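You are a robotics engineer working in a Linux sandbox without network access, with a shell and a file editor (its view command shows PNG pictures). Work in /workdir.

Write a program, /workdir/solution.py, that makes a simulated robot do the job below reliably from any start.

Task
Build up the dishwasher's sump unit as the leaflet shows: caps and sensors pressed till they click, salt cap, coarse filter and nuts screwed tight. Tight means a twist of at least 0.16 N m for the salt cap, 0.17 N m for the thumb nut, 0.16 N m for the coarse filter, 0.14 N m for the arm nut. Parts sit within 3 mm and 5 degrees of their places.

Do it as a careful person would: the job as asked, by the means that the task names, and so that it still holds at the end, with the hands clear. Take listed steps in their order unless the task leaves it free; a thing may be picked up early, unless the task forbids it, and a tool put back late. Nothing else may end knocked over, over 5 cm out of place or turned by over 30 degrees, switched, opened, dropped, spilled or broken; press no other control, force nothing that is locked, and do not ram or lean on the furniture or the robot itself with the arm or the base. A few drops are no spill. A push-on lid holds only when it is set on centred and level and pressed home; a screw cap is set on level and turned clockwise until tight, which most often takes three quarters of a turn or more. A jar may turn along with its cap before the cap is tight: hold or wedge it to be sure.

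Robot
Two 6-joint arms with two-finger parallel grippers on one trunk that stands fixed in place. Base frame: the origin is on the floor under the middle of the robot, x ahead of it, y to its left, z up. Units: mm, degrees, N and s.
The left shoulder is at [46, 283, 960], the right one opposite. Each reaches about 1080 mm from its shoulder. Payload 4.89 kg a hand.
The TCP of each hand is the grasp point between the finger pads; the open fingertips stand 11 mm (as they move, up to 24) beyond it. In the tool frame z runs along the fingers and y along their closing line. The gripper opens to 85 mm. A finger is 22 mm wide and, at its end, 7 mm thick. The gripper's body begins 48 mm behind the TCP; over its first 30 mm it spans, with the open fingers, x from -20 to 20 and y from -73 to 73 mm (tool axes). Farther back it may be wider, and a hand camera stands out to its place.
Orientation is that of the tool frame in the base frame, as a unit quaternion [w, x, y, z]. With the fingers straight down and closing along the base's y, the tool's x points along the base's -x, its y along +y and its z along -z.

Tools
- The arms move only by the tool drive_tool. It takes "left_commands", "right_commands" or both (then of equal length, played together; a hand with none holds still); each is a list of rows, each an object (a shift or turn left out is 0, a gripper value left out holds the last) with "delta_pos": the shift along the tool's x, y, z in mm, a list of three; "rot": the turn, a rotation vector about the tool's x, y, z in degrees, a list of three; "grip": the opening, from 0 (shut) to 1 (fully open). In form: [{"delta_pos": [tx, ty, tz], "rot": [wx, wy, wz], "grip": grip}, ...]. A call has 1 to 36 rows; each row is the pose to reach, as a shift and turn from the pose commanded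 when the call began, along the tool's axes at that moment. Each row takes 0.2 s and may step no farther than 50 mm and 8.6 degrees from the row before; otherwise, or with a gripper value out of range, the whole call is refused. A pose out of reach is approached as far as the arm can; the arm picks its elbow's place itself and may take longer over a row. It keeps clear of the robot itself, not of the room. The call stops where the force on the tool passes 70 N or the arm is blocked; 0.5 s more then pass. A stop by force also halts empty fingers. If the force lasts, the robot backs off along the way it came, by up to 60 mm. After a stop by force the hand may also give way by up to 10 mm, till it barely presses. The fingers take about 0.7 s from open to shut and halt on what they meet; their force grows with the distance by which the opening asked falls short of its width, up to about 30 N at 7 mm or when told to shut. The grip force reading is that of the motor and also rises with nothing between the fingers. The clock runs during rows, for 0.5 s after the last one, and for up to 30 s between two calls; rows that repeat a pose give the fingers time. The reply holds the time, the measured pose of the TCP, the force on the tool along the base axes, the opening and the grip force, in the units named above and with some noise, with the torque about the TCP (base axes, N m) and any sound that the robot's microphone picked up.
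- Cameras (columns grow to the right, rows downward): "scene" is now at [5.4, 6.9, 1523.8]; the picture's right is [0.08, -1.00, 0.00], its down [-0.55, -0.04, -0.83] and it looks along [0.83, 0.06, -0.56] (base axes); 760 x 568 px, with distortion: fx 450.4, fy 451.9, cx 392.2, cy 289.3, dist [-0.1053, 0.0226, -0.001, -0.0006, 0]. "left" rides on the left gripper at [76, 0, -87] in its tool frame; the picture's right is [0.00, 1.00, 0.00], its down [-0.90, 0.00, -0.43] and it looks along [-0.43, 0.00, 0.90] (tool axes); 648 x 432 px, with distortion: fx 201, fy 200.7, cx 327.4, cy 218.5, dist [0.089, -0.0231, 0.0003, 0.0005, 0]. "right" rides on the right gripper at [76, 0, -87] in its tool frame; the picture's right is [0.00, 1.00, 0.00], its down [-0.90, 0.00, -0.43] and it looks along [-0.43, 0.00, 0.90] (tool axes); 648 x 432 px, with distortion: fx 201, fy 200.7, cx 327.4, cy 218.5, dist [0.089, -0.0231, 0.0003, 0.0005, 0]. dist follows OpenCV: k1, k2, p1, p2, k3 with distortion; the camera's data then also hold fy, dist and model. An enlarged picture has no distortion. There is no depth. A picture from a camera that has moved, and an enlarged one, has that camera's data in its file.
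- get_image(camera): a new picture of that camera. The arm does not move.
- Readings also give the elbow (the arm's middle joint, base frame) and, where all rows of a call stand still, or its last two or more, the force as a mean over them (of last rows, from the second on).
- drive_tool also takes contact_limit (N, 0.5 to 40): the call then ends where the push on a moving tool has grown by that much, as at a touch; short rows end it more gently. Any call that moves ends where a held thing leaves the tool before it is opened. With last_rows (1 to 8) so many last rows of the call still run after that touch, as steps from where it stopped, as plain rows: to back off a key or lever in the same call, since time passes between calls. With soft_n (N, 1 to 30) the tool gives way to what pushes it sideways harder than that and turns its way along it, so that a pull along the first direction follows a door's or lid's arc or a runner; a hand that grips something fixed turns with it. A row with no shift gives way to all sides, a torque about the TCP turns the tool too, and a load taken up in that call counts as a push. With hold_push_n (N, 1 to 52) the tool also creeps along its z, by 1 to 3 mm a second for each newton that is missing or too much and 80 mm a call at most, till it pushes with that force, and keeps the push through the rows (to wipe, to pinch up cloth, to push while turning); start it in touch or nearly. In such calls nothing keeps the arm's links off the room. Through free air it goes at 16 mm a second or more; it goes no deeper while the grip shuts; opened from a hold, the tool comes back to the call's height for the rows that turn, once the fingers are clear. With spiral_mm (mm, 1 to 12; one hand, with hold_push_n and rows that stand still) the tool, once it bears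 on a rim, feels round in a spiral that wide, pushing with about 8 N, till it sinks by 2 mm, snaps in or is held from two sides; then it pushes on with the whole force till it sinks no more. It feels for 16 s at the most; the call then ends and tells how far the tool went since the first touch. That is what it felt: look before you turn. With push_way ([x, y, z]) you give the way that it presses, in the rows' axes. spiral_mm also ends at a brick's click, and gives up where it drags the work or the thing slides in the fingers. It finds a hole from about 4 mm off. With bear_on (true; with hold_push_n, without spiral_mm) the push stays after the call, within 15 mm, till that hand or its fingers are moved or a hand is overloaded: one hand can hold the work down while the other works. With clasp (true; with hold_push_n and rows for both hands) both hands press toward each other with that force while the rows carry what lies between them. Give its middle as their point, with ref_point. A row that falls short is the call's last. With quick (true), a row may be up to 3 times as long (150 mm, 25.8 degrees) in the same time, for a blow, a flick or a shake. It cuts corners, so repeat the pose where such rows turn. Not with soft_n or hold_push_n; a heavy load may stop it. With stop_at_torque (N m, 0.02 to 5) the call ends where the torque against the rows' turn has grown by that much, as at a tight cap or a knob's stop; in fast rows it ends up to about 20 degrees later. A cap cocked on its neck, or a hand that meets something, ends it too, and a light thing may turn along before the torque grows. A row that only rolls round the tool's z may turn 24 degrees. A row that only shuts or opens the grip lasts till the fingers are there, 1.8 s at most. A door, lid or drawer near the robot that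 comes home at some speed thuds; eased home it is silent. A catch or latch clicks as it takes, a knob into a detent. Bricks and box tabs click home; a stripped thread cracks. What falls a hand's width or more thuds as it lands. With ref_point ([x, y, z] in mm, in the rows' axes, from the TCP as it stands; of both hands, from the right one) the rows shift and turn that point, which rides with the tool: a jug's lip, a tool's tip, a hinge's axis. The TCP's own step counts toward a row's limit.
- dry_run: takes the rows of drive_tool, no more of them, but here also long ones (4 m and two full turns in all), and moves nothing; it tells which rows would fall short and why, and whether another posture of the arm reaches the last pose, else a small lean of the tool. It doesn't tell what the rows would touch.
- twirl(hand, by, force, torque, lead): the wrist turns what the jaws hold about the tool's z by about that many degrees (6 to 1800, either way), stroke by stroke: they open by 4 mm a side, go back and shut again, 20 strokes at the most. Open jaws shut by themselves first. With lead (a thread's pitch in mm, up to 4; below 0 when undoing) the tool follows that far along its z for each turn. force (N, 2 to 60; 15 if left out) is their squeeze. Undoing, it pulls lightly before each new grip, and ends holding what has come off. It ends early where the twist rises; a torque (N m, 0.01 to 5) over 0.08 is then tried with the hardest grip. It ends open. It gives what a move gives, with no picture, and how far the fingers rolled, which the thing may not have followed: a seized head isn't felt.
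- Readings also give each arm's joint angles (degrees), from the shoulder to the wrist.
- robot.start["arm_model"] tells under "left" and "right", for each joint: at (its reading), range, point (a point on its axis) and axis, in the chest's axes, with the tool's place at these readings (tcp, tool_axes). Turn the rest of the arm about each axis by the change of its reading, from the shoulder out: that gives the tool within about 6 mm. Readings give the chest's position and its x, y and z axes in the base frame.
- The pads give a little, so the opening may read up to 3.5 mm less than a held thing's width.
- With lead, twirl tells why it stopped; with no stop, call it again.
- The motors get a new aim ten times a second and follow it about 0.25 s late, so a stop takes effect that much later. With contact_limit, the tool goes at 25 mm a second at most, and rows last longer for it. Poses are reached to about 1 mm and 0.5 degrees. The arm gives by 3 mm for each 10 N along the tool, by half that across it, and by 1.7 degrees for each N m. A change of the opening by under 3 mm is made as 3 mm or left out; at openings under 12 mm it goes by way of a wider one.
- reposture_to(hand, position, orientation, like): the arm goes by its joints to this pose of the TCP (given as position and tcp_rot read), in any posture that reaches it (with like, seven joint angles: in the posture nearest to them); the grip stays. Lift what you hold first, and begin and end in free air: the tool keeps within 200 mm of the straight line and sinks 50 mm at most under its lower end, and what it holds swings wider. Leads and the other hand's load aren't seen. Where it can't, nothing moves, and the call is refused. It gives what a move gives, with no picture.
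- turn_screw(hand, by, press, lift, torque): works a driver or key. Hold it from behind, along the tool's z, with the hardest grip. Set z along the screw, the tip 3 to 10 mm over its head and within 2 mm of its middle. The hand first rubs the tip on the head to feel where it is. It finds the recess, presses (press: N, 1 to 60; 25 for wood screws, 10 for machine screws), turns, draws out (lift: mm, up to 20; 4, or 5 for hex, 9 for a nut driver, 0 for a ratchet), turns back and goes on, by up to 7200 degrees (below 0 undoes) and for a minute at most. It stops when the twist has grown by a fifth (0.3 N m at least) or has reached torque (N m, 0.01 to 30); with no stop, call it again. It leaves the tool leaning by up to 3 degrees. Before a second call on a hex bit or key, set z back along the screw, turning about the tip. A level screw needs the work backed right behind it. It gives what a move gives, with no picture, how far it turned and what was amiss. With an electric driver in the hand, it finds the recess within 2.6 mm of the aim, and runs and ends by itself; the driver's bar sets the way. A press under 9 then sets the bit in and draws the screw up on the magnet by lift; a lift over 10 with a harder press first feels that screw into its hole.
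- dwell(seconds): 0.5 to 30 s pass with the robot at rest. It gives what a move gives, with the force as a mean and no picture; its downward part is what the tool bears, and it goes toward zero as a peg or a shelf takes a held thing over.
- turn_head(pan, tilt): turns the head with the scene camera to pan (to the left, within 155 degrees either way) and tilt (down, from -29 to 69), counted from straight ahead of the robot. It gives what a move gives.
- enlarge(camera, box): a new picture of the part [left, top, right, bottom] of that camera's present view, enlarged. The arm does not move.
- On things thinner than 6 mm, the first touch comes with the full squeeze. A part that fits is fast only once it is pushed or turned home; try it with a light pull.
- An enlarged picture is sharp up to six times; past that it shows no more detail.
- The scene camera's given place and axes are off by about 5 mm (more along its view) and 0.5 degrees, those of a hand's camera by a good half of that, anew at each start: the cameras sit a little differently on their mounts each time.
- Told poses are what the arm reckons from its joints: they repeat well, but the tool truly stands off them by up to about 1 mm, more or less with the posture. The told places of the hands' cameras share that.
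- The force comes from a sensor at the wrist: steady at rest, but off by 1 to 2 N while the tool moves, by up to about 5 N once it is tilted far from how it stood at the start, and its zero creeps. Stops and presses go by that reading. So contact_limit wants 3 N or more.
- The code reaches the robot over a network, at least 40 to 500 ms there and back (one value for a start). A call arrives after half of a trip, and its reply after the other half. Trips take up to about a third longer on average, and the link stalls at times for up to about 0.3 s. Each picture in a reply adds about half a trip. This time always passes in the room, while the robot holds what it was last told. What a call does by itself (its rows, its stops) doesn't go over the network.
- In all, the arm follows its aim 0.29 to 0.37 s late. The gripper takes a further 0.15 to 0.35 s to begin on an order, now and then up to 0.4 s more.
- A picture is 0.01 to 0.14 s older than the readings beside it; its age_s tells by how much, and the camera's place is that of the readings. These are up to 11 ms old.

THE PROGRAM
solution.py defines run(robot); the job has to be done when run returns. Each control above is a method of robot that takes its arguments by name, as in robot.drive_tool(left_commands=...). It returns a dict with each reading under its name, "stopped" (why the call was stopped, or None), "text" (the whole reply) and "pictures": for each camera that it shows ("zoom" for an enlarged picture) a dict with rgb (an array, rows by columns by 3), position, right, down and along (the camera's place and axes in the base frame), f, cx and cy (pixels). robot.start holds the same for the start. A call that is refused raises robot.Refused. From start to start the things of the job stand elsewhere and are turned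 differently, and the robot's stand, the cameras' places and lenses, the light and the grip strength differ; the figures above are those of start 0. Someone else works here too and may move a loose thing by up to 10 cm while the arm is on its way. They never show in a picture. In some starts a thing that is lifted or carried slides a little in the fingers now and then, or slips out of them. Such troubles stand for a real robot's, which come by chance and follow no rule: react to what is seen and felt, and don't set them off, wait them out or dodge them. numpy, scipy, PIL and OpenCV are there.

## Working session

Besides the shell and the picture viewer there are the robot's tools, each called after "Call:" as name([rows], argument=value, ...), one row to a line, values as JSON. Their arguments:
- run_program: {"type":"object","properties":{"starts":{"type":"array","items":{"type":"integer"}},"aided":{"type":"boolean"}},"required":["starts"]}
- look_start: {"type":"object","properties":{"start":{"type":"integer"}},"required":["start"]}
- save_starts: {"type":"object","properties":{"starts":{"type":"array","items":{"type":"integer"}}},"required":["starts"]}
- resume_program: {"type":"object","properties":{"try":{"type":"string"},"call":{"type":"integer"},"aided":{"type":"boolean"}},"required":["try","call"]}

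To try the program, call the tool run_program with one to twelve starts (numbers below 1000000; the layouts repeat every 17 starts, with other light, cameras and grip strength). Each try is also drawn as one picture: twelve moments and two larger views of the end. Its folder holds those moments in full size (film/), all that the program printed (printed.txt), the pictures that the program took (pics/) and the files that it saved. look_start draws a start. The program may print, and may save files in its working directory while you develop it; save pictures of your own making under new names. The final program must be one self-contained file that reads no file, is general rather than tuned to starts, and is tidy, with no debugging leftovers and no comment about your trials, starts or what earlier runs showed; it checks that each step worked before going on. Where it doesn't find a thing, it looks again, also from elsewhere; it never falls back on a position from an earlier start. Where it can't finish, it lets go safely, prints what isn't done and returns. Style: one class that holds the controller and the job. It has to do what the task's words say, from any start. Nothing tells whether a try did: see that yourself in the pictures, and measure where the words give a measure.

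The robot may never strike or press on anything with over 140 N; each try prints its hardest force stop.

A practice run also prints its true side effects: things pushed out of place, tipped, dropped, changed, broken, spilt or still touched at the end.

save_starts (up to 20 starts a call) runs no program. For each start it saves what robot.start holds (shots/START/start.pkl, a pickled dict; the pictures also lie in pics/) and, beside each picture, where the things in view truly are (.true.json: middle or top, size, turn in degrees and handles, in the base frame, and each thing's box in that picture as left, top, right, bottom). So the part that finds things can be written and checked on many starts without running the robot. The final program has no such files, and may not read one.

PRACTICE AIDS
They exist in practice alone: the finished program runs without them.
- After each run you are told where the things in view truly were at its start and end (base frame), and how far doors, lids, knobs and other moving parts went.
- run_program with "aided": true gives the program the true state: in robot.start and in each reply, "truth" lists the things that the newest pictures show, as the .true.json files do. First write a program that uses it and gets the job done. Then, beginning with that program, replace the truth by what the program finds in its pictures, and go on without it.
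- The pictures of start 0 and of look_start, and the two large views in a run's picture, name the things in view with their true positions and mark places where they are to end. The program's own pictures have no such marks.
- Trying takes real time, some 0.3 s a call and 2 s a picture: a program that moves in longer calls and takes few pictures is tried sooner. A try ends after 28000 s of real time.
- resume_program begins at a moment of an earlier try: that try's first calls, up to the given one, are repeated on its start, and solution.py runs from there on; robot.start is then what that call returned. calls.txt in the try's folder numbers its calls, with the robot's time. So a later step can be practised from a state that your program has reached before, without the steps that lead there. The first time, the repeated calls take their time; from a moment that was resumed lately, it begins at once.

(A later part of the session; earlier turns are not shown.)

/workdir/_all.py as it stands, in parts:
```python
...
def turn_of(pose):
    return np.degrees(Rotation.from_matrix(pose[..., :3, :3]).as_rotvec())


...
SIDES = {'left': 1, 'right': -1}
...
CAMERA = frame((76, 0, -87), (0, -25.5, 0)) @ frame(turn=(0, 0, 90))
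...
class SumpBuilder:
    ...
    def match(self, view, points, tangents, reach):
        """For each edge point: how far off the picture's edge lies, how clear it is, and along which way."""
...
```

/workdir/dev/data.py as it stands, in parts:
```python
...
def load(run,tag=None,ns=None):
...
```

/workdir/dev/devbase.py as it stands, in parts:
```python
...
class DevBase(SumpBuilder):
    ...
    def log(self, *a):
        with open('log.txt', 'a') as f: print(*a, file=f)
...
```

```bash
cd /workdir; cat src/80_job* src/90_run*; cat dev/ed.py; cat dev/devbase.py; cat dev/full.py; cat dev/brief.py
```

```text
    # ---- The job

    def recover(self):
        """After a mishap: lays back what a hand still holds, opens the fingers and lifts the hands clear."""
        for hand, plan in self.held.items():
            if plan and self.width(hand) > plan.grip.width - 5:
                self.lift(hand, 30)
                plan.goal = plan.start
                self.set_down(plan)
            elif plan:
                self.held[hand], part, fallen = None, plan.part, self.carried(plan)
                fallen[2, 3] = self.ground(fallen[:3, 3])
                part.on_seat = norm((fallen - self.base @ part.place)[:2, 3]) < 15
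                part.pose = plan.goal if part.on_seat else fallen
            elif self.tool(hand)[2, 3] < self.base[2, 3] + 120:
                self.set_fingers(hand, min(self.width(hand) + 8, OPEN))
                self.lift(hand, 50)

    def advance(self, part):
        """Checks how far a part has got and takes its next step."""
        height = self.check(part) if part.on_seat else None
        if height is None:
            self.clicks = 0
            self.bring(part)
        elif height < 2.8 and (part.fast or part.kind.fixing == 'set'):
            part.done = True
        elif part.kind.fixing == 'set':
            part.on_seat = False
        else:
            part.fast = self.press(part) if part.kind.fixing == 'click' else self.screw(part)

    def attempt(self, step, *arguments):
        """Tells whether a step ran to its end, and prints what went wrong if it didn't."""
        try:
            step(*arguments)
        except (RuntimeError, ValueError, self.robot.Refused) as trouble:
            print('Trouble: %s.' % trouble)
            return False
        return True

    def free_hands(self):
        return any(self.attempt(self.recover) for _ in range(3))

    def build(self, part):
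        """Brings a part to its seat, fastens it there and checks it, in as many attempts as that takes."""
        searches = 0
        for _ in range(14):
            if not self.attempt(self.advance, part):
                searches += part.pose is None
                if not self.free_hands() or searches > 1:
                    break
            if part.done:
                return
        raise RuntimeError('the %s could not be fitted' % part.name)

    def build_all(self):
        self.find_base()
        self.attempt(self.find_parts, 0.5)
        for part in self.parts:
            self.build(part)

    def work(self):
        if not self.attempt(self.build_all) and self.base is not None:
            self.free_hands()
        for hand in SIDES:
            self.attempt(self.park, hand)
        undone = [part.name for part in self.parts if not part.done]
        print('Not done: %s.' % ', '.join(undone) if undone else 'The sump unit is built.')


def run(robot):
    SumpBuilder(robot).work()
import os
os.chdir('/workdir/src')
def sub(path, old, new, count=1):
    s=open(path).read(); assert old in s, (path, old[:70]); open(path,'w').write(s.replace(old,new,count))
def between(path, a, b, new):
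    s=open(path).read(); i=s.index(a); j=s.index(b,i) if b else len(s); open(path,'w').write(s[:i]+new+s[j:])
H,D,A,S,BS,F,P,DO,J='00_head.py 10_data.py 20_arm.py 30_see.py 33_base.py 35_find.py 40_plan.py 50_do.py 80_job.py'.split()

import os, pickle, time, re, traceback, json
np.set_printoptions(suppress=True, precision=2, linewidth=200)
START = int(re.search(r'start(\d+)', os.getcwd()).group(1)) if 'start' in os.getcwd() else -1
def overlay(self, view, items, scale=1.5):
    im = cv2.resize(view.rgb[:, :, ::-1], None, fx=scale, fy=scale, interpolation=cv2.INTER_CUBIC)
    for shape, pose, others in items:
        for u in self.project(view, self.edges(view, shape, pose, others)[0])[0]:
            cv2.circle(im, tuple((((u + .5) * scale - .5) * 16).astype(int)), 20, (255, 0, 255), -1, cv2.LINE_AA, 4)
    return im
def shape_name(shape):
    return 'base' if shape is BASE else next((n for n, k in KINDS.items() if k.shape is shape), 'other')
def loud(name, show):
    def method(self, *a, **k):
        t = time.process_time(); r = getattr(SumpBuilder, name)(self, *a, **k)
        self.log('*', name, show(self, r, *a), f'cpu{time.process_time()-t:.0f}' if time.process_time()-t > 3 else ''); return r
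    return method
class DevBase(SumpBuilder):
    clicks = 0; ncall = 0; nview = 0; quiet = 0; tag = ''
    def rel(self, pose):
        if pose is None: return 'None'
        p = inv(self.base) @ pose; return f'{p[:3,3].round(1)} t{tilt_of(p):.1f} y{yaw_of(p):.0f}'
    def show_plan(self, p):
        if not p: return 'None'
        g = p.grasp; return f'{p.hand} grip{p.grip.width} open{p.opening} lean{180-tilt_of(g):.0f} merit{p.merit:.1f} tipz{placed(g,(0,0,self.fingertip(p.grip.width)))[2]:.1f} ' + (f'stroke{p.stroke}' if hasattr(p,'stroke') else f'take{180-tilt_of(p.start@g):.0f} put{180-tilt_of(p.goal@g):.0f} goal {self.rel(p.goal)}')
    def log(self, *a):
        with open('log.txt', 'a') as f: print(*a, file=f)
    def call(self, control, **k):
        self.ncall += 1; r = super().call(control, **k)
        if control not in ('enlarge', 'get_image', 'dwell'):
            h = k.get('hand') or ('left' if 'left_commands' in k else 'right')
            n = len(k.get(h + '_commands', ()))
            opts = ' '.join(f'{a[:4]}={b:.2f}'.rstrip('0').rstrip('.') for a, b in k.items() if 'commands' not in a and a not in ('push_way', 'hand', 'ref_point'))
            extra = [l for l in r['text'].split('\n') if not re.match(r'(time|left_|right_|chest|head pan|ok$|done$|\w+ joints allow)', l) and l.strip()]
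            extra = re.sub(r'stopped in row (\d+) \(\w+ hand\): the (force|torque) [^|]*asked[^|]*', r'\2@\1', ' | '.join(extra))
            p = self.held[h]; foot = (self.carried(p) - p.goal)[:3,3].round(1) if p else ''
            self.log(f"#{self.ncall} t{r['time']:.0f} {h[0]}{n} {opts} p{np.array(r[h+'_position'])} F{r[h+'_wrist_force']} T{r[h+'_ft_torque'][2]} w{r[h+'_width']}/{r[h+'_grip_force']} {foot}", extra[:400])
            if 'heard' in extra or 'out of reach' in extra or 'stopped' in extra: self.log('*  !', self.ncall, extra[:200])
        return r
    def picture(self, camera, box):
        v = super().picture(camera, box); v.rgb = self.state['pictures']['zoom']['rgb']; self.nview += 1; v.n = self.nview; v.fits = []; v.tag = self.tag; v.call = self.ncall
        self.save_view(v); return v
    def look(self, hand, point, radius):
        v = super().look(hand, point, radius); self.save_view(v); return v
    def save_view(self, v):
        os.makedirs('v', exist_ok=True)
        d = {k: x for k, x in vars(v).items() if k not in ('image', 'rgb', 'maps')}; d['truth'] = self.state.get('truth'); d['base'] = self.base; d['bench'] = self.bench; d['grey'] = self.grey
        d['parts'] = [(p.name, p.pose, p.on_seat) for p in self.parts]
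        pickle.dump(d, open(f'v/{v.n:03d}.pkl', 'wb'))
        if not os.path.exists(f'v/{v.n:03d}.png'): cv2.imwrite(f'v/{v.n:03d}.png', v.rgb[:, :, ::-1])
    def fit(self, views, shape, pose, slack, others=(), reaches=(3, 3, 2, 1.5, 1, 1), about=None):
        new, score = super().fit(views, shape, pose, slack, others, reaches, about)
        if not self.quiet and self.grey:
            about = frame(pose[:3, 3]) if about is None else about
            d = inv(about) @ new @ inv(pose) @ about; v = views[-1]
            self.log(f'   fit {shape_name(shape)} v{[v.n for v in views]} d{d[:3,3]} r{turn_of(d).round(1)} s{score:.2f} n{len(self.edges(v, shape, new, others)[0])} at {self.rel(new)}')
            v.fits.append((shape_name(shape), new)); self.save_view(v)
        return new, score
    def settle(self, *a, **k):
        self.quiet += 1; m = super().settle(*a, **k); self.quiet -= 1; self.matches = getattr(self, 'matches', [])[-200:] + [m]; return m
    def review(self, views, but=None):
        before = [p for p in self.parts if p.pose is not None]; self.quiet += 1; super().review(views, but); self.quiet -= 1
        for p in before:
            if p.pose is None: self.log('* FORGOT', p.name, [v.n for v in views])
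    def inspect(self, part):
        self.matches = []; self.tag = 'inspect ' + part.name; n = self.nview; was = self.rel(part.pose); t = time.process_time(); super().inspect(part); self.tag = ''
        self.log('* inspect', part.name, f'v{n+2}-{self.nview}', was, '->', self.rel(part.pose), f's{max(m.score for m in self.matches):.2f}/{self.matches[-1].score:.2f} cpu{time.process_time()-t:.0f}')
    def survey(self, turn):
        self.tag = 'survey'; r = super().survey(turn); self.tag = ''; self.log('* survey', turn, f'v{r[0].n}-{r[-1].n}', [p.name for p in self.parts if p.pose is None][:5]); return r
    candidates = loud('candidates', lambda s, r, *a: ' '.join(f'{m.name.split()[-1]}:{m.score*100:.0f}' for m in r))
    adjust = loud('adjust', lambda s, r, h, *a: f'{h} {r[1]:.2f} {r[0][:3,3].round(1)} yaw{yaw_of(r[0]):.1f}')
    plan = loud('plan', lambda s, r, *a: s.show_plan(r))
    plan_strokes = loud('plan_strokes', lambda s, r, *a: s.show_plan(r))
    lower = loud('lower', lambda s, r, p, lim: f'{lim} {r:.1f}')
    check = loud('check', lambda s, r, p: f'{p.name} v{s.nview} {r if r is None else round(r,1)} {s.rel(p.pose)}')
    press = loud('press', lambda s, r, p: r)
    screw = loud('screw', lambda s, r, p: f'{r} after {s.idle_after:.2f}')
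    def tighten(self, plan):
        self.tw = []; r = super().tighten(plan); self.log('* tighten', f'{r[0]:.2f} {r[1]:.0f} grip{self.state[plan.hand+"_grip_force"]}', np.round(np.array(self.tw) * 100).astype(int)); return r
    idle_after = 0
    def twist(self, plan):
        r = super().twist(plan); self.tw = getattr(self, 'tw', []) + [r]; return r
    def turn(self, plan, angle, step, load=0.0, **k):
        r = super().turn(plan, angle, step, load, **k)
        if k: self.log('   turned', r[0], round(r[1]))
        return r
    def keep(self, name):
        pickle.dump({k: v for k, v in vars(self).items() if k not in ('robot', 'matches')}, open(f'state_{name}.pkl', 'wb'))
    def restore(self, path):
        fresh = self.robot.start; vars(self).update(pickle.load(open(path, 'rb'))); self.state = {**self.state, **{k: v for k, v in fresh.items() if k != 'pictures'}}
        for p, (name, *place) in zip(self.parts, STEPS): p.kind, p.place = KINDS[p.name], frame(place)
    def build(self, part):
        i = next(i for i, p in enumerate(self.parts) if p is part)
        if part.done or (self.only is not None and i not in self.only): return
        self.log('* =====', i, part.name, 'call', self.ncall, 't', round(self.state['time'])); self.keep(i); super().build(part)
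    def attempt(self, step, *a):
        def logged():
            try: step(*a)
            except Exception as e: self.log('* MISHAP', self.ncall, str(e)[:300]); raise
        return super().attempt(logged)
    only = None; resumed = False
    def find_base(self):
        if self.resumed: return
        super().find_base()
    def find_parts(self, *a):
        if self.resumed: self.resumed = False; return
        super().find_parts(*a); self.log('* parts', '; '.join(f'{p.name} {self.rel(p.pose)}' for p in self.parts if p.pose is None or tilt_of(p.pose) > 1))
def run(robot):
    d = Dev(robot) if 'pictures' in robot.start and 'arm_model' in robot.start and robot.start['time'] < 1 else None
    if d is None:
        d = Dev.__new__(Dev); d.robot = robot; d.state = {}; d.restore(json.load(open('/workdir/dev/resume.json'))[str(START)]); d.resumed = True
    d.only = ONLY.get(START)
    try: d.work()
    except Exception: d.log('* CRASH', traceback.format_exc())
    d.log('* end t', round(d.state['time']), 'undone', sum(not p.done for p in d.parts))
ONLY = {}
class Dev(DevBase):
    pass
# one line per step: dev/brief.py RUN...
import os,sys,re,glob
for run in sys.argv[1:]:
  for d in sorted(glob.glob(f'/workdir/runs/{run}')):
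    out=[]; 
    for l in open(d+'/log.txt'):
        if not l.startswith('*'): continue
        l=re.sub(r' +',' ',l[2:].strip()); w=l.split()
        if not w: continue
        if w[0]=='=====': out.append(f"\n{w[1]} {' '.join(w[2:-4])} #{w[-3]} t{w[-1]}:")
        elif w[0]=='adjust': out.append(f'{w[1][0]}{w[2]}')
        elif w[0]=='inspect':
            m=re.search(r'inspect (.*) (v\d+-\d+) .* -> (None|\[(.*)\] t([\d.]+)).* s([\d.]+)/([\d.]+)',l)
            out.append(f"I({m[1].split()[-1]} {m[2]} {'NONE' if m[3]=='None' else 't'+m[5] if float(m[5]) else ''} {m[6]})" if m[3]=='None' or float(m[5]) or float(m[6])<.45 else 'i')
        elif w[0]=='plan': out.append('p-' if w[1]=='None' else f"p({w[1][0]}{w[2][4:]} L{w[4][4:]} m{float(w[5][5:]):.0f})")
        elif w[0]=='plan_strokes': out.append(f"s({w[1][0]} L{w[4][4:]} {w[7][6:]})")
        elif w[0]=='lower': out.append(f'v{w[2]}')
        elif w[0]=='check': m=re.search(r'(v\d+) (\S+)',l); out.append(f'c[{m[2]}]' if m[2]!='None' else f'c[NONE {m[1]}]')
        elif w[0]=='tighten': out.append(f'T{w[1]}/{w[2]}')
        elif w[0] in('press','screw'): out.append('ok' if w[1]=='True' else w[0].upper()+' FAILED')
        elif w[0]=='!':
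            if 'left the tool' not in l and not re.match(r'! \d+ heard: (snap|click|thud)',l): out.append('!'+l[2:110].replace('tool went since the first touch','')[:50])
        elif w[0]=='candidates': out.append('cand:'+' '.join(x for x in w[1:] if not re.search(r':[5-9]\d$',x)))
        elif w[0]=='parts' or l.endswith('dropped'): pass
        elif w[0]=='survey': out.append(f'S{w[1]}({w[2]})')
        elif w[0]=='MISHAP': out.append('M:'+('slip' if 'left the tool' in l else ' '.join(w[2:])[:60]))
        else: out.append(l[:150])
    g=[float(x) for x in re.findall(r'grip(\d+\.\d) \[',open(d+'/log.txt').read())]
    print('##',d.split('/')[-1],'grip',max(g,default=0),'\n'.join(l[:700] for l in ' '.join(out).split('\n') if not os.environ.get('K') or re.search(os.environ['K'],l)))
```

```bash
cd /workdir; python3 dev/brief.py 020_start116 | cut -c1-900; K='disc|ring' python3 dev/brief.py 020_start107 | cut -c1-900; ls runs/020_start116 runs/020_start107
```

```text
## 020_start116 grip 0 l0.84 r0.85 S0(v18-29) cand:cpu13 cand:probe:34 cpu18 I(ring v31-33 t25.9 0.71) I(probe v35-37 t89.2 0.68) 
0 float #62 t107: i p(l28 L0 m11) v-0.3 c[-0.7] 
1 check valve #85 t140: i p(r20 L10 m10) v14.8 v-1.2 c[0.3] 
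2 float dome #116 t180: i p(l43 L0 m12) M:slip I(dome v62-64 NONE 0.37) S0(v65-76) cand: cand:dome:48 dome:34 dome:33 dome:21 cpu19 FORGOT heat probe [77] I(dome v78-80 t90.1 0.75) S1(v81-92) cand: cand:probe:27 probe:24 cpu15 I(probe v94-96 t88.7 0.64) I(dome v98-100 t90.0 0.73) p- p- I(dome v102-104 t90.2 0.73) p- p- I(dome v106-108 t90.2 0.75) p- p- I(dome v110-112 t90.2 0.78) p- p- I(dome v114-116 t90.2 0.74) p- p- I(dome v118-120 t90.2 0.76) p- p- I(dome v122-124 t90.2 0.74) p- p- I(dome v126-128 NONE 0.23) S0(v129-140) cand: cand:dome:35 dome:32 dome:26 dome:24 cpu21 I(dome v142-144 t90.1 0.69) I(dome v146-148 t90.2 0.68) p- p- I(dome v150-152 t90.2 0.75) p- p- I(dome v154-156 t90.0 0.
## 020_start107 grip 43.0 l0.85 r0.86 S0(v18-29) cand:filter:48 cpu11 i cand:cap:42 cap:26 cap:24 cap:23 cpu25 I(ring v34-36 t26.2 0.94) I(cap v38-40 t26.4 0.84) I(nut v42-44 t36.2 0.79) 
7 diverter disc #447 t748: i p(l16 L0 m11) v8.4 v-3.7 c[NONE v190] i p(l16 L0 m11) v-0.2 c[NONE v200] i p(l16 L0 m11) v-0.2 c[-0.3] 
14 bearing ring #841 t1478: I(ring v278-280 t22.9 0.94) p(l30 L0 m10) v-1.4 i p(l30 L0 m11) M:the fingers missed the bearing ring i p(l30 L0 m11) M:the fingers missed the bearing ring i p(l30 L0 m11) v0.8 c[0.1] 
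runs/020_start107:
calls.txt
film
film.png
log.txt
pics
printed.txt
solution.py
state_0.pkl
state_1.pkl
state_10.pkl
state_11.pkl
state_12.pkl
state_13.pkl
state_14.pkl
state_15.pkl
state_16.pkl
state_2.pkl
state_3.pkl
state_4.pkl
state_5.pkl
state_6.pkl
state_7.pkl
state_8.pkl
state_9.pkl
v

runs/020_start116:
calls.txt
film
film.png
log.txt
pics
printed.txt
solution.py
state_0.pkl
state_1.pkl
state_2.pkl
v
```

```bash
cd /workdir; awk '/===== 14/,/===== 15/' runs/020_start107/log.txt | cut -c1-220 | head -70
```

```text
* ===== 14 bearing ring call 841 t 1478
#842 t1483 r15  p[ 482.7 -470.1 1079.9] F[-1.6, 1.1, -0.7] T-0.01 w85.0/0.1  
#843 t1485 l9  p[695.  561.2 886.1] F[0.7, -0.2, 0.0] T-0.01 w84.6/0.0  
#846 t1488 l5  p[634.8 418.9 891.7] F[1.0, 0.6, -1.1] T-0.05 w84.6/0.2  
#848 t1490 l5  p[693.6 363.9 884.9] F[0.4, 0.3, -0.6] T-0.02 w84.6/0.0  
* inspect bearing ring v278-280 [-176.8  412.5  -61.6] t26.2 y-2 -> [-179.1  414.   -62. ] t22.9 y-2 s0.94/0.94 cpu2
* plan left grip30 open40 lean0 merit10.4 tipz1.5 take23 put0 goal [-157.9  327.5  -58. ] t0.0 y-90 
#850 t1497 l14  p[647.  472.  821.8] F[0.7, -0.1, 0.0] T-0.06 w39.8/0.0  
   fit bearing ring v[281] d[-0.26 -0.16 -0.01] r[ 0. -0.  0.] s0.91 n130 at [-179.4  413.8  -62. ] t22.9 y-2
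#852 t1499 l1 cont=8 p[647.2 472.7 786.3] F[0.7, -0.4, -0.3] T-0.04 w39.8/0.1  
#853 t1501 l4 cont=6 p[647.5 472.8 771.9] F[0.5, -0.5, 0.8] T-0.05 w39.8/0.1  
#854 t1502 l1  p[647.4 472.7 771.9] F[0.6, -0.3, 0.6] T-0.05 w29.2/43.5  
   fit bearing ring v[282] d[-0.11  0.15  0.05] r[-0.  -0.2 -0. ] s0.80 n110 at [-179.9  413.9  -61.9] t22.8 y-2
   fit bearing ring v[282] d[-0.    0.05  0.01] r[-0.1 -0.9 -0. ] s0.82 n110 at [-180.   414.   -61.9] t21.9 y-2
#856 t1504 l3  p[647.1 472.6 816.8] F[1.3, -0.3, -1.4] T-0.09 w29.2/42.8 [-22.1  86.4  41. ] 
#857 t1508 l17  p[672.2 376.3 803.2] F[0.5, -0.7, 0.0] T-0.01 w29.2/42.7 [ 0.3 -0.1 25.3] 
#858 t1511 l9 cont=4 p[671.5 376.2 786.9] F[0.6, -0.6, -0.3] T-0.01 w29.2/42.4 [-0.4 -0.2  9. ] 
#859 t1513 l7 cont=4 p[671.9 376.3 776.5] F[0.2, 0.0, 1.0] T-0.02 w29.2/43.1 [ 0.  -0.1 -1.4] force@7
* lower 4 -1.4 
#860 t1515 l1  p[671.8 376.3 776.5] F[0.4, -0.4, 0.0] T-0.01 w40.2/0.0 [-0.1 -0.1 -1.4] 
#861 t1516 l3  p[671.9 376.4 816.4] F[0.2, 0.6, -0.5] T-0.04 w40.2/0.1  
#862 t1518 l5  p[714.5 475.6 888.9] F[0.1, -0.7, -0.7] T-0.03 w85.0/0.1  
#865 t1521 l5  p[653.7 331.8 894.1] F[0.9, 0.0, -0.6] T-0.01 w85.0/0.0  
* inspect bearing ring v284-285 [-157.9  327.4  -59.4] t0.0 y-90 -> [-157.2  327.6  -60. ] t0.0 y-90 s0.94/0.94 cpu0
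* plan left grip30 open40 lean0 merit11.0 tipz2.6 take0 put0 goal [12.  42.  47.5] t0.0 y-110 
#867 t1523 l5  p[669.9 376.3 826.7] F[0.7, -0.7, -0.6] T-0.02 w40.2/0.0  
   fit bearing ring v[286] d[0.15 0.34 0.03] r[-0. -0.  0.] s0.91 n129 at [-157.1  328.   -60. ] t0.0 y-90
#869 t1526 l1 cont=8 p[671.3 376.8 790.9] F[0.2, -0.4, 0.2] T-0.01 w40.2/0.0  
#870 t1527 l4 cont=6 p[671.5 376.6 777.4] F[-0.3, -0.2, 0.0] T-0.02 w40.2/0.0  
#871 t1529 l1  p[671.6 376.2 779.8] F[0.3, -2.3, 5.3] T-0.03 w0.0/32.6  
* MISHAP 871 the fingers missed the bearing ring
#872 t1531 l1  p[671.6 376.3 780.2] F[0.6, 0.4, 0.5] T-0.03 w8.2/0.0  
#873 t1533 l5  p[671.1 376.8 827. ] F[0.2, -0.1, -0.8] T-0.04 w8.2/0.0  
#874 t1535 l5  p[713.9 475.9 888.1] F[-0.3, -0.6, -0.8] T-0.04 w85.0/0.0  
#877 t1538 l5  p[653.8 333.3 894.2] F[1.3, 0.4, -0.1] T-0.03 w85.0/0.0  
* inspect bearing ring v288-289 [-157.1  328.   -60. ] t0.0 y-90 -> [-157.2  327.8  -60. ] t0.0 y-90 s0.95/0.95 cpu0
* plan left grip30 open40 lean0 merit11.0 tipz2.6 take0 put0 goal [12.  42.  47.5] t0.0 y-110 
#879 t1540 l5  p[670.  376.  826.7] F[0.4, -0.6, 0.3] T-0.02 w40.6/0.1  
   fit bearing ring v[290] d[ 0.05  0.39 -0.01] r[-0.  0.  0.] s0.92 n129 at [-157.2  328.2  -60. ] t0.0 y-90
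#881 t1542 l1 cont=8 p[671.7 375.9 791.7] F[0.5, -0.1, -0.2] T-0.02 w40.6/0.2  
#882 t1544 l4 cont=6 p[672.3 375.9 777.5] F[0.8, -0.6, 0.2] T-0.02 w40.6/0.0  
#883 t1546 l1  p[672.3 376.  779.6] F[1.0, -1.5, 4.7] T-0.02 w0.0/33.1  
* MISHAP 883 the fingers missed the bearing ring
#884 t1548 l1  p[672.2 375.9 780. ] F[0.2, -0.7, 1.1] T-0.02 w8.2/0.1  
#885 t1550 l5  p[672.3 376.  827.2] F[-0.2, 0.2, -1.4] T-0.04 w8.2/0.0  
#886 t1552 l5  p[713.9 475.9 885.9] F[0.2, -1.2, -1.1] T-0.03 w84.6/0.1  
#889 t1554 l5  p[654.  333.6 894. ] F[0.7, 0.3, -0.9] T-0.04 w84.6/0.1  
* inspect bearing ring v292-293 [-157.2  328.2  -60. ] t0.0 y-90 -> [-157.   327.5  -60. ] t0.0 y-90 s0.95/0.95 cpu0
* plan left grip30 open40 lean0 merit11.0 tipz2.6 take0 put0 goal [12.  42.  47.5] t0.0 y-110 
#891 t1557 l5  p[669.8 377.1 826.3] F[-0.1, -0.2, -0.3] T-0.03 w39.8/0.1  
   fit bearing ring v[294] d[-0.04  0.11 -0.02] r[-0.  0.  0.] s0.93 n127 at [-157.   327.6  -60. ] t0.0 y-90
#893 t1559 l1 cont=8 p[670.7 376.9 790.9] F[0.3, 0.1, -0.2] T-0.02 w39.8/0.0  
#894 t1561 l4 cont=6 p[670.9 377.  776.8] F[0.0, 0.2, 0.4] T-0.03 w39.8/0.0  
#895 t1563 l1  p[670.9 377.  776.8] F[0.1, 0.0, 0.4] T-0.03 w28.9/42.6  
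   fit bearing ring v[295] d[0.28 0.3  0.1 ] r[ 0.  -0.2  0. ] s0.82 n110 at [-157.   328.8  -60.1] t0.1 y-90
   fit bearing ring v[295] d[-0.18  0.03  0.28] r[ 0.1 -0.2  0. ] s0.83 n110 at [-157.2  328.8  -59.8] t0.3 y-90
#897 t1564 l3  p[670.8 377.  822. ] F[0.5, -0.3, -0.7] T-0.05 w28.9/43.2 [-168.5  287.3  -62.4] 
#898 t1568 l16  p[837.5  89.7 928. ] F[0.2, 0.0, -0.2] T-0.02 w28.9/43.3 [-1.7 -0.3 43.6] 
   fit bearing ring v[296] d[-0.01  0.02  0.06] r[ 0.  -0.1  0. ] s0.86 n110 at [10.2 41.8 91.7] t0.2 y-110
   fit bearing ring v[296] d[-0.2   0.01  0.3 ] r[ 0.   0.1 -0. ] s0.87 n109 at [10.  41.8 92. ] t0.3 y-110
   fit base v[297] d[ 0.01  0.75 -0.02] r[-0. -0. -0.] s0.82 n38 at [-0.   0.8 -0. ] t0.0 y-0
   fit diverter cover v[297] d[0.19 0.26 0.  ] r[-0.  0. -0.] s0.71 n245 at [12.2 42.3 -0. ] t0.0 y-0
#901 t1570 l1  p[837.4  90.6 920.4] F[0.3, -0.3, -0.2] T-0.03 w28.9/42.8 [-2.1 -0.2 36.8] 
#902 t1573 l9 cont=4 p[839.5  90.8 904.5] F[1.0, 0.1, 0.6] T-0.03 w28.9/42.7 [ 0.   0.1 20.9] 
#903 t1575 l9 cont=4 p[839.8  90.9 887.7] F[0.7, -0.1, 0.2] T-0.02 w28.9/42.5 [0.3 0.1 4.1] 
#904 t1577 l5 cont=4 p[839.7  90.9 884.4] F[0.5, -0.2, 0.8] T-0.02 w28.9/43.0 [0.2 0.1 0.8] force@5
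* lower 4 0.8 
#905 t1579 l1  p[839.7  90.9 884.4] F[0.5, -0.4, 0.0] T-0.03 w40.2/0.0 [0.2 0.1 0.8] 
#906 t1580 l3  p[839.8  90.2 924.4] F[0.1, 0.3, -0.7] T-0.04 w40.2/0.0  
   fit base v[298] d[ 0.06 -0.36 -0.  ] r[-0.  0.  0.] s0.87 n46 at [ 0.1 -0.4  0. ] t0.0 y0
```

```bash
cd /workdir; grep -H '^\* adjust' runs/0{15,16,18,20}_*/log.txt | sed 's#runs/##; s#/log.txt:\* adjust##' | awk '{printf "%s | ", $0; if (NR%2==0) print ""}' | sed 's/  */ /g'; grep -n "lower 4" runs/020_start107/log.txt | cut -c1-40 | tr '\n' ' '
```

```text
015_start0 left 0.82 [879.9 -1.8 808.6] yaw0.0 | 015_start0 right 0.88 [880.6 1. 807.4] yaw0.0 | 
015_start11 left 0.85 [829.1 50.6 808.5] yaw-0.0 | 015_start11 right 0.86 [831.5 48.6 806.2] yaw-0.2 | 
015_start4 left 0.84 [830.8 -49.9 807.9] yaw0.1 | 015_start4 right 0.86 [829.1 -49. 806.8] yaw0.2 | 
015_start9 left 0.82 [829.8 151.6 807.1] yaw0.0 | 015_start9 right 0.84 [829.9 148.9 807.5] yaw-0.2 | 
016_start18 left 0.84 [880.5 150.2 809.1] yaw-0.1 | 016_start18 right 0.83 [881.4 151.6 806.7] yaw-0.0 | 
016_start19 left 0.85 [828.9 -0. 807.5] yaw0.0 | 016_start19 right 0.87 [831.5 0.2 806.7] yaw0.1 | 
016_start20 left 0.83 [879.4 50. 809. ] yaw-0.1 | 016_start20 right 0.83 [881.7 51.6 806.9] yaw-0.4 | 
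016_start23 left 0.87 [830. 99.2 808.4] yaw0.1 | 016_start23 right 0.87 [830.4 101.3 807.3] yaw-0.1 | 
016_start27 left 0.84 [828.6 100. 807.9] yaw-0.1 | 016_start27 right 0.86 [830.1 100.1 805.8] yaw0.2 | 
016_start29 left 0.85 [880.3 100.1 808.4] yaw-0.1 | 016_start29 right 0.84 [878.8 99.7 807.1] yaw-0.1 | 
016_start33 left 0.84 [929.4 150.4 808.8] yaw0.1 | 016_start33 right 0.84 [931.3 149.6 806.6] yaw0.1 | 
016_start62 left 0.82 [830.1 48. 808.3] yaw-0.1 | 016_start62 right 0.86 [830.5 51.6 806.4] yaw-0.1 | 
018_start13 left 0.80 [831.4 2. 808.4] yaw0.1 | 018_start13 right 0.83 [829. -0.2 805.8] yaw0.0 | 
018_start14 left 0.81 [831.1 49.9 808.4] yaw0.1 | 018_start14 right 0.85 [829. 50.1 807. ] yaw0.0 | 
018_start15 left 0.84 [880.1 1. 807.8] yaw0.0 | 018_start15 right 0.87 [880. -1.2 806. ] yaw0.0 | 
018_start22 left 0.85 [830.5 50.6 808.4] yaw0.1 | 018_start22 right 0.86 [828. 49.8 807.9] yaw0.1 | 
018_start24 left 0.85 [829.4 49.7 808.3] yaw0.1 | 018_start24 right 0.84 [831.3 49.8 807.3] yaw0.1 | 
018_start25 left 0.83 [829.1 0.9 807.3] yaw0.2 | 018_start25 right 0.86 [831.3 0.1 807.1] yaw0.1 | 
018_start30 left 0.85 [830.7 -0.9 808.4] yaw-0.0 | 018_start30 right 0.87 [828.6 1.2 806. ] yaw0.0 | 
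018_start31 left 0.86 [830.4 49.6 807.8] yaw0.1 | 018_start31 right 0.85 [829.6 50.9 807.2] yaw-0.1 | 
018_start32 left 0.84 [880.6 -0.6 807.9] yaw-0.1 | 018_start32 right 0.85 [878.5 1.1 806.1] yaw-0.0 | 
018_start5 left 0.84 [830.4 49. 808.4] yaw-0.1 | 018_start5 right 0.86 [829.2 51.8 807.5] yaw-0.1 | 
018_start7 left 0.83 [831.3 50. 808.1] yaw-0.0 | 018_start7 right 0.87 [828.5 50. 806.3] yaw-0.1 | 
018_start8 left 0.85 [830.4 0.3 807.6] yaw-0.1 | 018_start8 right 0.87 [828.9 -1.2 806.4] yaw0.1 | 
020_start107 left 0.85 [830.2 48.7 807.9] yaw-0.1 | 020_start107 right 0.86 [829.1 50.7 806.2] yaw-0.0 | 
020_start109 left 0.84 [830.6 49.3 808.7] yaw0.0 | 020_start109 right 0.86 [830.7 51.6 805.9] yaw-0.0 | 
020_start110 left 0.84 [829.2 -0.6 807.7] yaw0.1 | 020_start110 right 0.87 [832. -0.3 807.5] yaw0.0 | 
020_start111 left 0.83 [830.2 149.7 807.8] yaw0.1 | 020_start111 right 0.86 [829.4 151.3 806.7] yaw0.0 | 
020_start115 left 0.85 [830.4 -1. 808.3] yaw0.1 | 020_start115 right 0.87 [829.8 1.8 806.3] yaw-0.0 | 
020_start116 left 0.84 [830.2 50.2 808.1] yaw-0.1 | 020_start116 right 0.85 [828.8 50.8 807.3] yaw0.1 | 
020_start117 left 0.86 [880. 0.1 808.7] yaw-0.1 | 020_start117 right 0.85 [879.5 -1.1 806.5] yaw-0.1 | 
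020_start118 left 0.85 [929.6 151.7 807.8] yaw0.0 | 020_start118 right 0.84 [929.5 148.5 806.1] yaw0.0 | 
97:* lower 4 -0.1  168:* lower 4 -2.0  189:* lower 4 15.8  229:* lower 4 1.5  271:* lower 4 -2.0  293:* lower 4 1.8  337:* lower 4 0.9  379:* lower 4 7.7  425:* lower 4 8.7  505:* lower 4 8.4  551:* lower 4 -0.2  590:* lower 4 -0.2  628:* lower 4 0.6  657:* lower 4 5.9  798:* lower 4 6.1  912:* lower 4 0.3  940:* lower 4 0.2  978:* lower 4 4.4  1040:* lower 4 -1.4  1088:* lower 4 0.8  1129:* lower 4 -1.0  1161:* lower 4 8.1  
```

```bash
cd /workdir; export OMP_NUM_THREADS=1; cat > /tmp/drift.py <<'E'
import pickle,glob,sys,numpy as np
sys.path.insert(0,'/workdir')
import importlib.util
src=''.join(open(f).read() for f in sorted(glob.glob('/workdir/src/[0-8]*.py')))
exec(src)
np.set_printoptions(suppress=True,precision=1,linewidth=200)
for d in sorted(glob.glob('runs/020_*')):
    fs=sorted(glob.glob(d+'/state_*.pkl'),key=lambda f:int(f.split('_')[-1][:-4]))
    ss=[pickle.load(open(f,'rb')) for f in fs]
    for h in SIDES:
        dr=np.array([s['drift'][h] for s in ss]); m=inv(CAMERA)@ss[0]['mount'][h]
        print(d[5:],h[0],'drift',dr.mean(0),'sd',dr.std(0),'bias',ss[0]['bias'][h],'mount',(ss[0]['mount'][h]-CAMERA)[:3,3],turn_of(m))
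E
python3 /tmp/drift.py
```

```text
020_start107 l drift [ 1.4 -0.6 -2.8] sd [0.1 0.3 0.3] bias [0. 0. 0.] mount [ 4.7  4.  -9.7] [-0.1  0.2  0.2]
020_start107 r drift [-1.   0.8 -1.5] sd [0.1 0.2 0.2] bias [ 1.1 -1.9  1.7] mount [-3.9  4.3  4.2] [ 0.2 -0.2 -0.3]
020_start109 l drift [-0.1 -0.9 -0. ] sd [0.1 0.2 0.2] bias [0. 0. 0.] mount [-0.4 -2.7 -4.5] [ 0.4 -0.2  0.1]
020_start109 r drift [ 0.   2.  -1.7] sd [0.2 0.1 0.1] bias [-0.1 -2.3  2.8] mount [-1.2  0.4 -0. ] [ 0.1  0.1 -0.2]
020_start110 l drift [-1.1 -0.3  0. ] sd [0.2 0.3 0.2] bias [0. 0. 0.] mount [0.3 0.2 1. ] [-0.1  0.2  0.1]
020_start110 r drift [ 1.2  0.  -1.4] sd [0.1 0.2 0.2] bias [-2.8 -0.3  0.2] mount [1.6 1.8 1.5] [-0.  -0.1 -0.2]
020_start111 l drift [ 0.2 -0.5 -0.2] sd [0.2 0.2 0.3] bias [0. 0. 0.] mount [-1.   1.7  0.5] [0.3 0.  0.2]
020_start111 r drift [-0.9  1.2 -1.7] sd [0.3 0.2 0.2] bias [ 0.9 -1.7  1.1] mount [-1.1 -0.2 -1. ] [0.4 0.1 0.1]
020_start115 l drift [ 0.1 -1.1 -0.1] sd [0.1 0.1 0.1] bias [0. 0. 0.] mount [0.2 2.  0.1] [-0.3 -0.2  0.1]
020_start115 r drift [-0.6  1.8 -1.9] sd [0.1 0.1 0.2] bias [ 0.6 -2.9  2. ] mount [-1.4 -1.7 -1.4] [ 0.2 -0.2  0.5]
020_start116 l drift [ 0.2  0.3 -0.1] sd [0.  0.1 0.1] bias [0. 0. 0.] mount [-0.9 -3.9 -1.1] [-0.4 -0.5  0.2]
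020_start116 r drift [-1.4 -0.  -1.2] sd [0.2 0.1 0. ] bias [ 1.4 -0.6  0.9] mount [ 0.1 -1.7 -0.4] [-0.1 -0.1 -0.1]
020_start117 l drift [-0.4  0.6 -0.3] sd [0.2 0.1 0.2] bias [0. 0. 0.] mount [-0.7  0.3 -2.5] [0.1 0.1 0.2]
020_start117 r drift [-0.6 -1.3 -1.3] sd [0.2 0.1 0.3] bias [0.5 1.2 2.3] mount [-0.   3.1 -3. ] [0.  0.3 0. ]
020_start118 l drift [-0.6  0.9 -0.4] sd [0.2 0.2 0.2] bias [0. 0. 0.] mount [ 1.9  2.9 -0.6] [-0.1 -0.2 -0.1]
020_start118 r drift [-0.3 -1.5 -2.2] sd [0.1 0.2 0.2] bias [0.1 3.2 1.7] mount [-3.3 -0.3  4.8] [ 0.1  0.4 -0. ]
```

```bash
cd /workdir; export OMP_NUM_THREADS=1; cat > /tmp/drift2.py <<'E'
import pickle,glob,sys,re,numpy as np
src=''.join(open(f).read() for f in sorted(glob.glob('/workdir/src/[0-8]*.py')))
exec(src)
np.set_printoptions(suppress=True,precision=2,linewidth=200)
for d in sorted(glob.glob('runs/020_*')):
    pos={}
    for l in open(d+'/log.txt'):
        m=re.match(r'#(\d+) t\d+ ([lr])\d+ .*?p\[(.*?)\]',l)
        if m: pos[int(m[1])]=(m[2],np.array(m[3].split(),float))
    bias=pickle.load(open(d+'/state_1.pkl','rb'))['bias']
    rows={'l':[],'r':[]}
    for f in sorted(glob.glob(d+'/v/*.pkl')):
        v=pickle.load(open(f,'rb'))
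        if 'tool' not in v or not v['grey'] or len(v['grey'])<2: continue
        if v['call']-1 in pos and pos[v['call']-1][0]==v['source'][0]:
            t=v['tool']; rows[v['source'][0]].append((t[:3,:3],t[:3,3]-bias[v['source']]-pos[v['call']-1][1]))
    for h in 'lr':
        if len(rows[h])<8: continue
        A=np.vstack([np.hstack([np.eye(3),R]) for R,_ in rows[h]]); b=np.hstack([x for _,x in rows[h]])
        s,res,*_=np.linalg.lstsq(A,b,rcond=None)
        print(d[5:],h,len(rows[h]),'world',s[:3],'tool',s[3:],'rms',np.sqrt(np.mean((A@s-b)**2)).round(2))
E
python3 /tmp/drift2.py; python3 - <<'E'
import pickle,glob,numpy as np
from scipy.spatial.transform import Rotation as R
np.set_printoptions(suppress=True,precision=1,linewidth=200)
for f in sorted(glob.glob('/workdir/shots/*/start.pkl'))[:24]:
    s=pickle.load(open(f,'rb')); o=[]
    for h in('left','right'):
        w,x,y,z=s[h+'_tcp_rot']; M=R.from_quat([x,y,z,w]).as_matrix()
        o.append(M.T@(np.array(s['pictures'][h]['position'])-s[h+'_position']))
    print(f.split('/')[-2],*o)
E
```

```text
020_start107 l 144 world [ 0.5  -0.74  0.01] tool [-0.88 -0.02  2.78] rms 0.18
020_start107 r 80 world [-0.71  0.83 -1.24] tool [ 0.36 -0.04  0.26] rms 0.18
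020_start109 l 110 world [ 0.2  -0.95  0.18] tool [ 0.3  -0.04  0.23] rms 0.17
020_start109 r 50 world [ 0.3   1.69 -1.8 ] tool [ 0.19  0.03 -0.11] rms 0.2
020_start110 l 111 world [-0.69 -0.29  0.29] tool [0.43 0.08 0.35] rms 0.21
020_start110 r 54 world [ 1.43 -0.08 -0.88] tool [0.37 0.09 0.54] rms 0.2
020_start111 l 137 world [ 0.49 -0.51  0.11] tool [ 0.31 -0.04  0.34] rms 0.2
020_start111 r 36 world [-0.7   1.24 -1.31] tool [ 0.34 -0.06  0.27] rms 0.23
020_start115 l 105 world [ 0.47 -0.98  0.15] tool [ 0.32 -0.01  0.27] rms 0.19
020_start115 r 64 world [-0.24  1.88 -1.52] tool [ 0.42 -0.08  0.3 ] rms 0.21
020_start116 l 79 world [0.86 0.37 0.29] tool [0.62 0.02 0.4 ] rms 0.18
020_start116 r 15 world [-0.79 -0.03 -0.62] tool [ 0.74 -0.15  0.54] rms 0.22
020_start117 l 111 world [-0.1   0.65  0.02] tool [ 0.28 -0.06  0.19] rms 0.18
020_start117 r 60 world [-0.18 -1.08 -0.96] tool [ 0.47 -0.22  0.33] rms 0.18
020_start118 l 118 world [-0.42  1.06  0.16] tool [ 0.34 -0.05  0.35] rms 0.2
020_start118 r 38 world [-0.05 -1.55 -1.46] tool [ 0.43 -0.04  0.34] rms 0.22
0 [ 76.4  -1.2 -86.9] [ 75.7   1.4 -85.6]
1 [ 76.3  -1.2 -86.9] [ 76.6   2.  -85. ]
10 [ 76.6   0.9 -86.9] [ 76.7  -1.3 -85.5]
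11 [ 77.3   0.  -86.9] [ 74.9  -0.8 -85.5]
12 [ 77.2   0.8 -86.9] [ 76.1  -1.4 -85.3]
13 [ 75.5   0.7 -87. ] [ 77.5  -0.6 -85.6]
14 [ 75.5   0.3 -86.6] [ 77.2   0.7 -85.9]
15 [ 76.6   0.8 -86.9] [ 76.2  -1.4 -85.4]
16 [ 76.4  -0.8 -86.9] [ 76.1   1.1 -85.8]
2 [ 75.4   0.6 -86.9] [ 78.2   0.1 -85.3]
3 [ 75.9   1.2 -87.2] [ 77.5  -1.  -85.2]
4 [ 75.8   0.4 -86.8] [ 77.5   0.3 -85.7]
5 [ 75.9  -0.7 -87. ] [ 76.6   1.6 -85.5]
6 [ 76.9   0.4 -86.9] [ 75.4  -1.  -85.5]
7 [ 75.3   0.3 -86.7] [ 79.1   0.3 -84.4]
8 [ 75.5   0.4 -87.1] [ 77.4  -1.  -85.6]
9 [ 76.3   0.7 -86.8] [ 76.4  -0.9 -86. ]
```

```bash
cd /workdir; export OMP_NUM_THREADS=1; sed -i "s#runs/020_\*#runs/01[5689]_*#; s#bias=pickle.load(open(d+'/state_1.pkl','rb'))\['bias'\]#fs=glob.glob(d+'/state_*.pkl')\n    if not fs: continue\n    bias=pickle.load(open(fs[0],'rb'))['bias']#" /tmp/drift2.py; python3 /tmp/drift2.py | sed 's/  */ /g'
```

```text
015_start0 l 100 world [-0.09 -1.07 0.25] tool [0.31 0.02 0.33] rms 0.17
015_start0 r 48 world [ 0.66 1.25 -1.31] tool [0.31 0.09 0.33] rms 0.2
015_start11 l 75 world [-0.95 0.27 0.22] tool [0.31 0. 0.36] rms 0.18
015_start11 r 44 world [ 1.27 -0.65 -1.56] tool [0.19 0.06 0.01] rms 0.17
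015_start4 l 76 world [0.81 0.22 0.19] tool [0.36 0.07 0.28] rms 0.22
015_start4 r 77 world [-1.08 -0.08 -0.93] tool [ 0.4 -0.02 0.31] rms 0.23
015_start9 l 122 world [-0.07 0.91 0.08] tool [0.34 0. 0.25] rms 0.17
015_start9 r 47 world [-0.24 -1.17 -1.15] tool [0.39 0.06 0.31] rms 0.16
016_start18 l 126 world [-0.12 -0.93 0.33] tool [0.37 0. 0.26] rms 0.22
016_start18 r 26 world [ 1.04 1.29 -1.06] tool [ 0.48 -0.06 0.44] rms 0.24
016_start19 l 99 world [-0.87 -0.6 0.26] tool [ 0.34 -0.03 0.34] rms 0.22
016_start19 r 51 world [ 1.54 0.14 -1.52] tool [ 0.28 -0.08 0.17] rms 0.18
016_start20 l 102 world [-0.85 -0.39 0.29] tool [ 0.26 -0.16 0.33] rms 0.21
016_start20 r 49 world [ 1.7 0.43 -1.47] tool [ 0.38 -0.19 0.1 ] rms 0.22
016_start23 l 99 world [-0.07 -0.84 0.21] tool [ 0.34 -0.07 0.32] rms 0.22
016_start23 r 46 world [ 0.5 1.08 -1.01] tool [ 0.32 -0.07 0.4 ] rms 0.18
016_start27 l 124 world [-0.74 0.66 0.25] tool [0.38 0.04 0.28] rms 0.18
016_start27 r 46 world [ 0.97 -1.36 -1.48] tool [0.25 0.09 0.17] rms 0.17
016_start29 l 116 world [0.56 0.43 0.18] tool [ 0.31 -0.19 0.42] rms 0.18
016_start29 r 52 world [-1.25 -0.25 -1.08] tool [ 0.56 -0.1 0.46] rms 0.19
016_start33 l 119 world [-0.83 0.15 0.24] tool [0.34 0.05 0.35] rms 0.2
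016_start33 r 36 world [ 1.39 -0.75 -1.35] tool [0.37 0. 0.12] rms 0.22
016_start62 l 78 world [ 0.15 -1.02 0.02] tool [ 0.25 -0.06 0.1 ] rms 0.16
016_start62 r 50 world [ 0.66 1.42 -1.69] tool [0.54 0.27 0.08] rms 0.18
018_start13 l 122 world [0.8 0.6 0.09] tool [ 0.36 -0.01 0.14] rms 0.19
018_start13 r 70 world [-1.16 -0.33 -1.02] tool [0.34 0.02 0.31] rms 0.2
018_start14 l 689 world [0.9 0.04 0.22] tool [0.33 0.05 0.24] rms 0.22
018_start14 r 367 world [-1.08 0.19 -1.04] tool [0.3 0.11 0.18] rms 0.21
018_start15 l 156 world [-0.28 0.9 0.06] tool [ 0.32 -0.01 0.23] rms 0.18
018_start15 r 85 world [ 0.06 -1.34 -1.3 ] tool [0.37 0.01 0.22] rms 0.18
018_start22 l 844 world [0.89 0.53 0.24] tool [0.44 0.12 0.38] rms 0.27
018_start22 r 300 world [-1.54 -0.39 -1.22] tool [0.37 0.15 0.47] rms 0.23
018_start25 l 150 world [-0.74 -0.37 0.16] tool [0.38 0.01 0.28] rms 0.22
018_start25 r 99 world [ 1.42 -0.17 -1.17] tool [0.46 0.14 0.22] rms 0.23
018_start32 l 451 world [ 1.18 -0.26 0.2 ] tool [0.34 0.05 0.28] rms 0.2
018_start32 r 352 world [-1.47 0.91 -1.55] tool [0.36 0.11 0.32] rms 0.21
018_start7 l 179 world [1.18 0.13 0.26] tool [ 0.33 -0.12 0.29] rms 0.19
018_start7 r 99 world [-1.7 0.19 -1.42] tool [ 1.36 -0.21 0.8 ] rms 0.22
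```

```bash
cd /workdir; export OMP_NUM_THREADS=1; cat > /tmp/drift3.py <<'E'
import pickle,glob,sys,re,numpy as np
src=''.join(open(f).read() for f in sorted(glob.glob('/workdir/src/[0-8]*.py')))
exec(src)
np.set_printoptions(suppress=True,precision=2,linewidth=200)
out=[]
for d in sorted(glob.glob('runs/01[568]_*')+glob.glob('runs/020_*')):
    pos={}
    for l in open(d+'/log.txt'):
        m=re.match(r'#(\d+) t\d+ ([lr])\d+ .*?p\[(.*?)\]',l)
        if m: pos[int(m[1])]=(m[2],np.array(m[3].split(),float))
    rows={'l':[],'r':[]}
    for f in sorted(glob.glob(d+'/v/*.pkl'))[:17]:
        v=pickle.load(open(f,'rb'))
        if 'tool' not in v: continue
        if v['call']-1 in pos and pos[v['call']-1][0]==v['source'][0]:
            t=v['tool']; rows[v['source'][0]].append((t[:3,:3],t[:3,3]-pos[v['call']-1][1]))
    for h in 'lr':
        if len(rows[h])<4: continue
        A=np.vstack([np.hstack([R,np.eye(3)]) for R,_ in rows[h]]); b=np.hstack([x for _,x in rows[h]])
        s,res,*_=np.linalg.lstsq(A,b,rcond=None); out.append(s[:3])
        if norm(s[:3])>1: print(d[5:],h,len(rows[h]),'tool',s[:3],norm(s[:3]).round(2))
out=np.array(out); print(len(out),np.median(out,0),out[norm(out,axis=1)<1.3].std(0))
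E
python3 /tmp/drift3.py
```

```text
016_start20 l 4 tool [ 0.58 -0.15  1.23] 1.36
016_start33 l 4 tool [ 0.58 -0.02  1.11] 1.25
018_start22 r 4 tool [ 0.33 -0.11  1.38] 1.43
018_start7 r 4 tool [ 1.41 -0.15  0.75] 1.61
020_start107 l 4 tool [-0.78 -0.17  3.15] 3.25
64 [ 0.34 -0.    0.22] [0.12 0.12 0.43]
```

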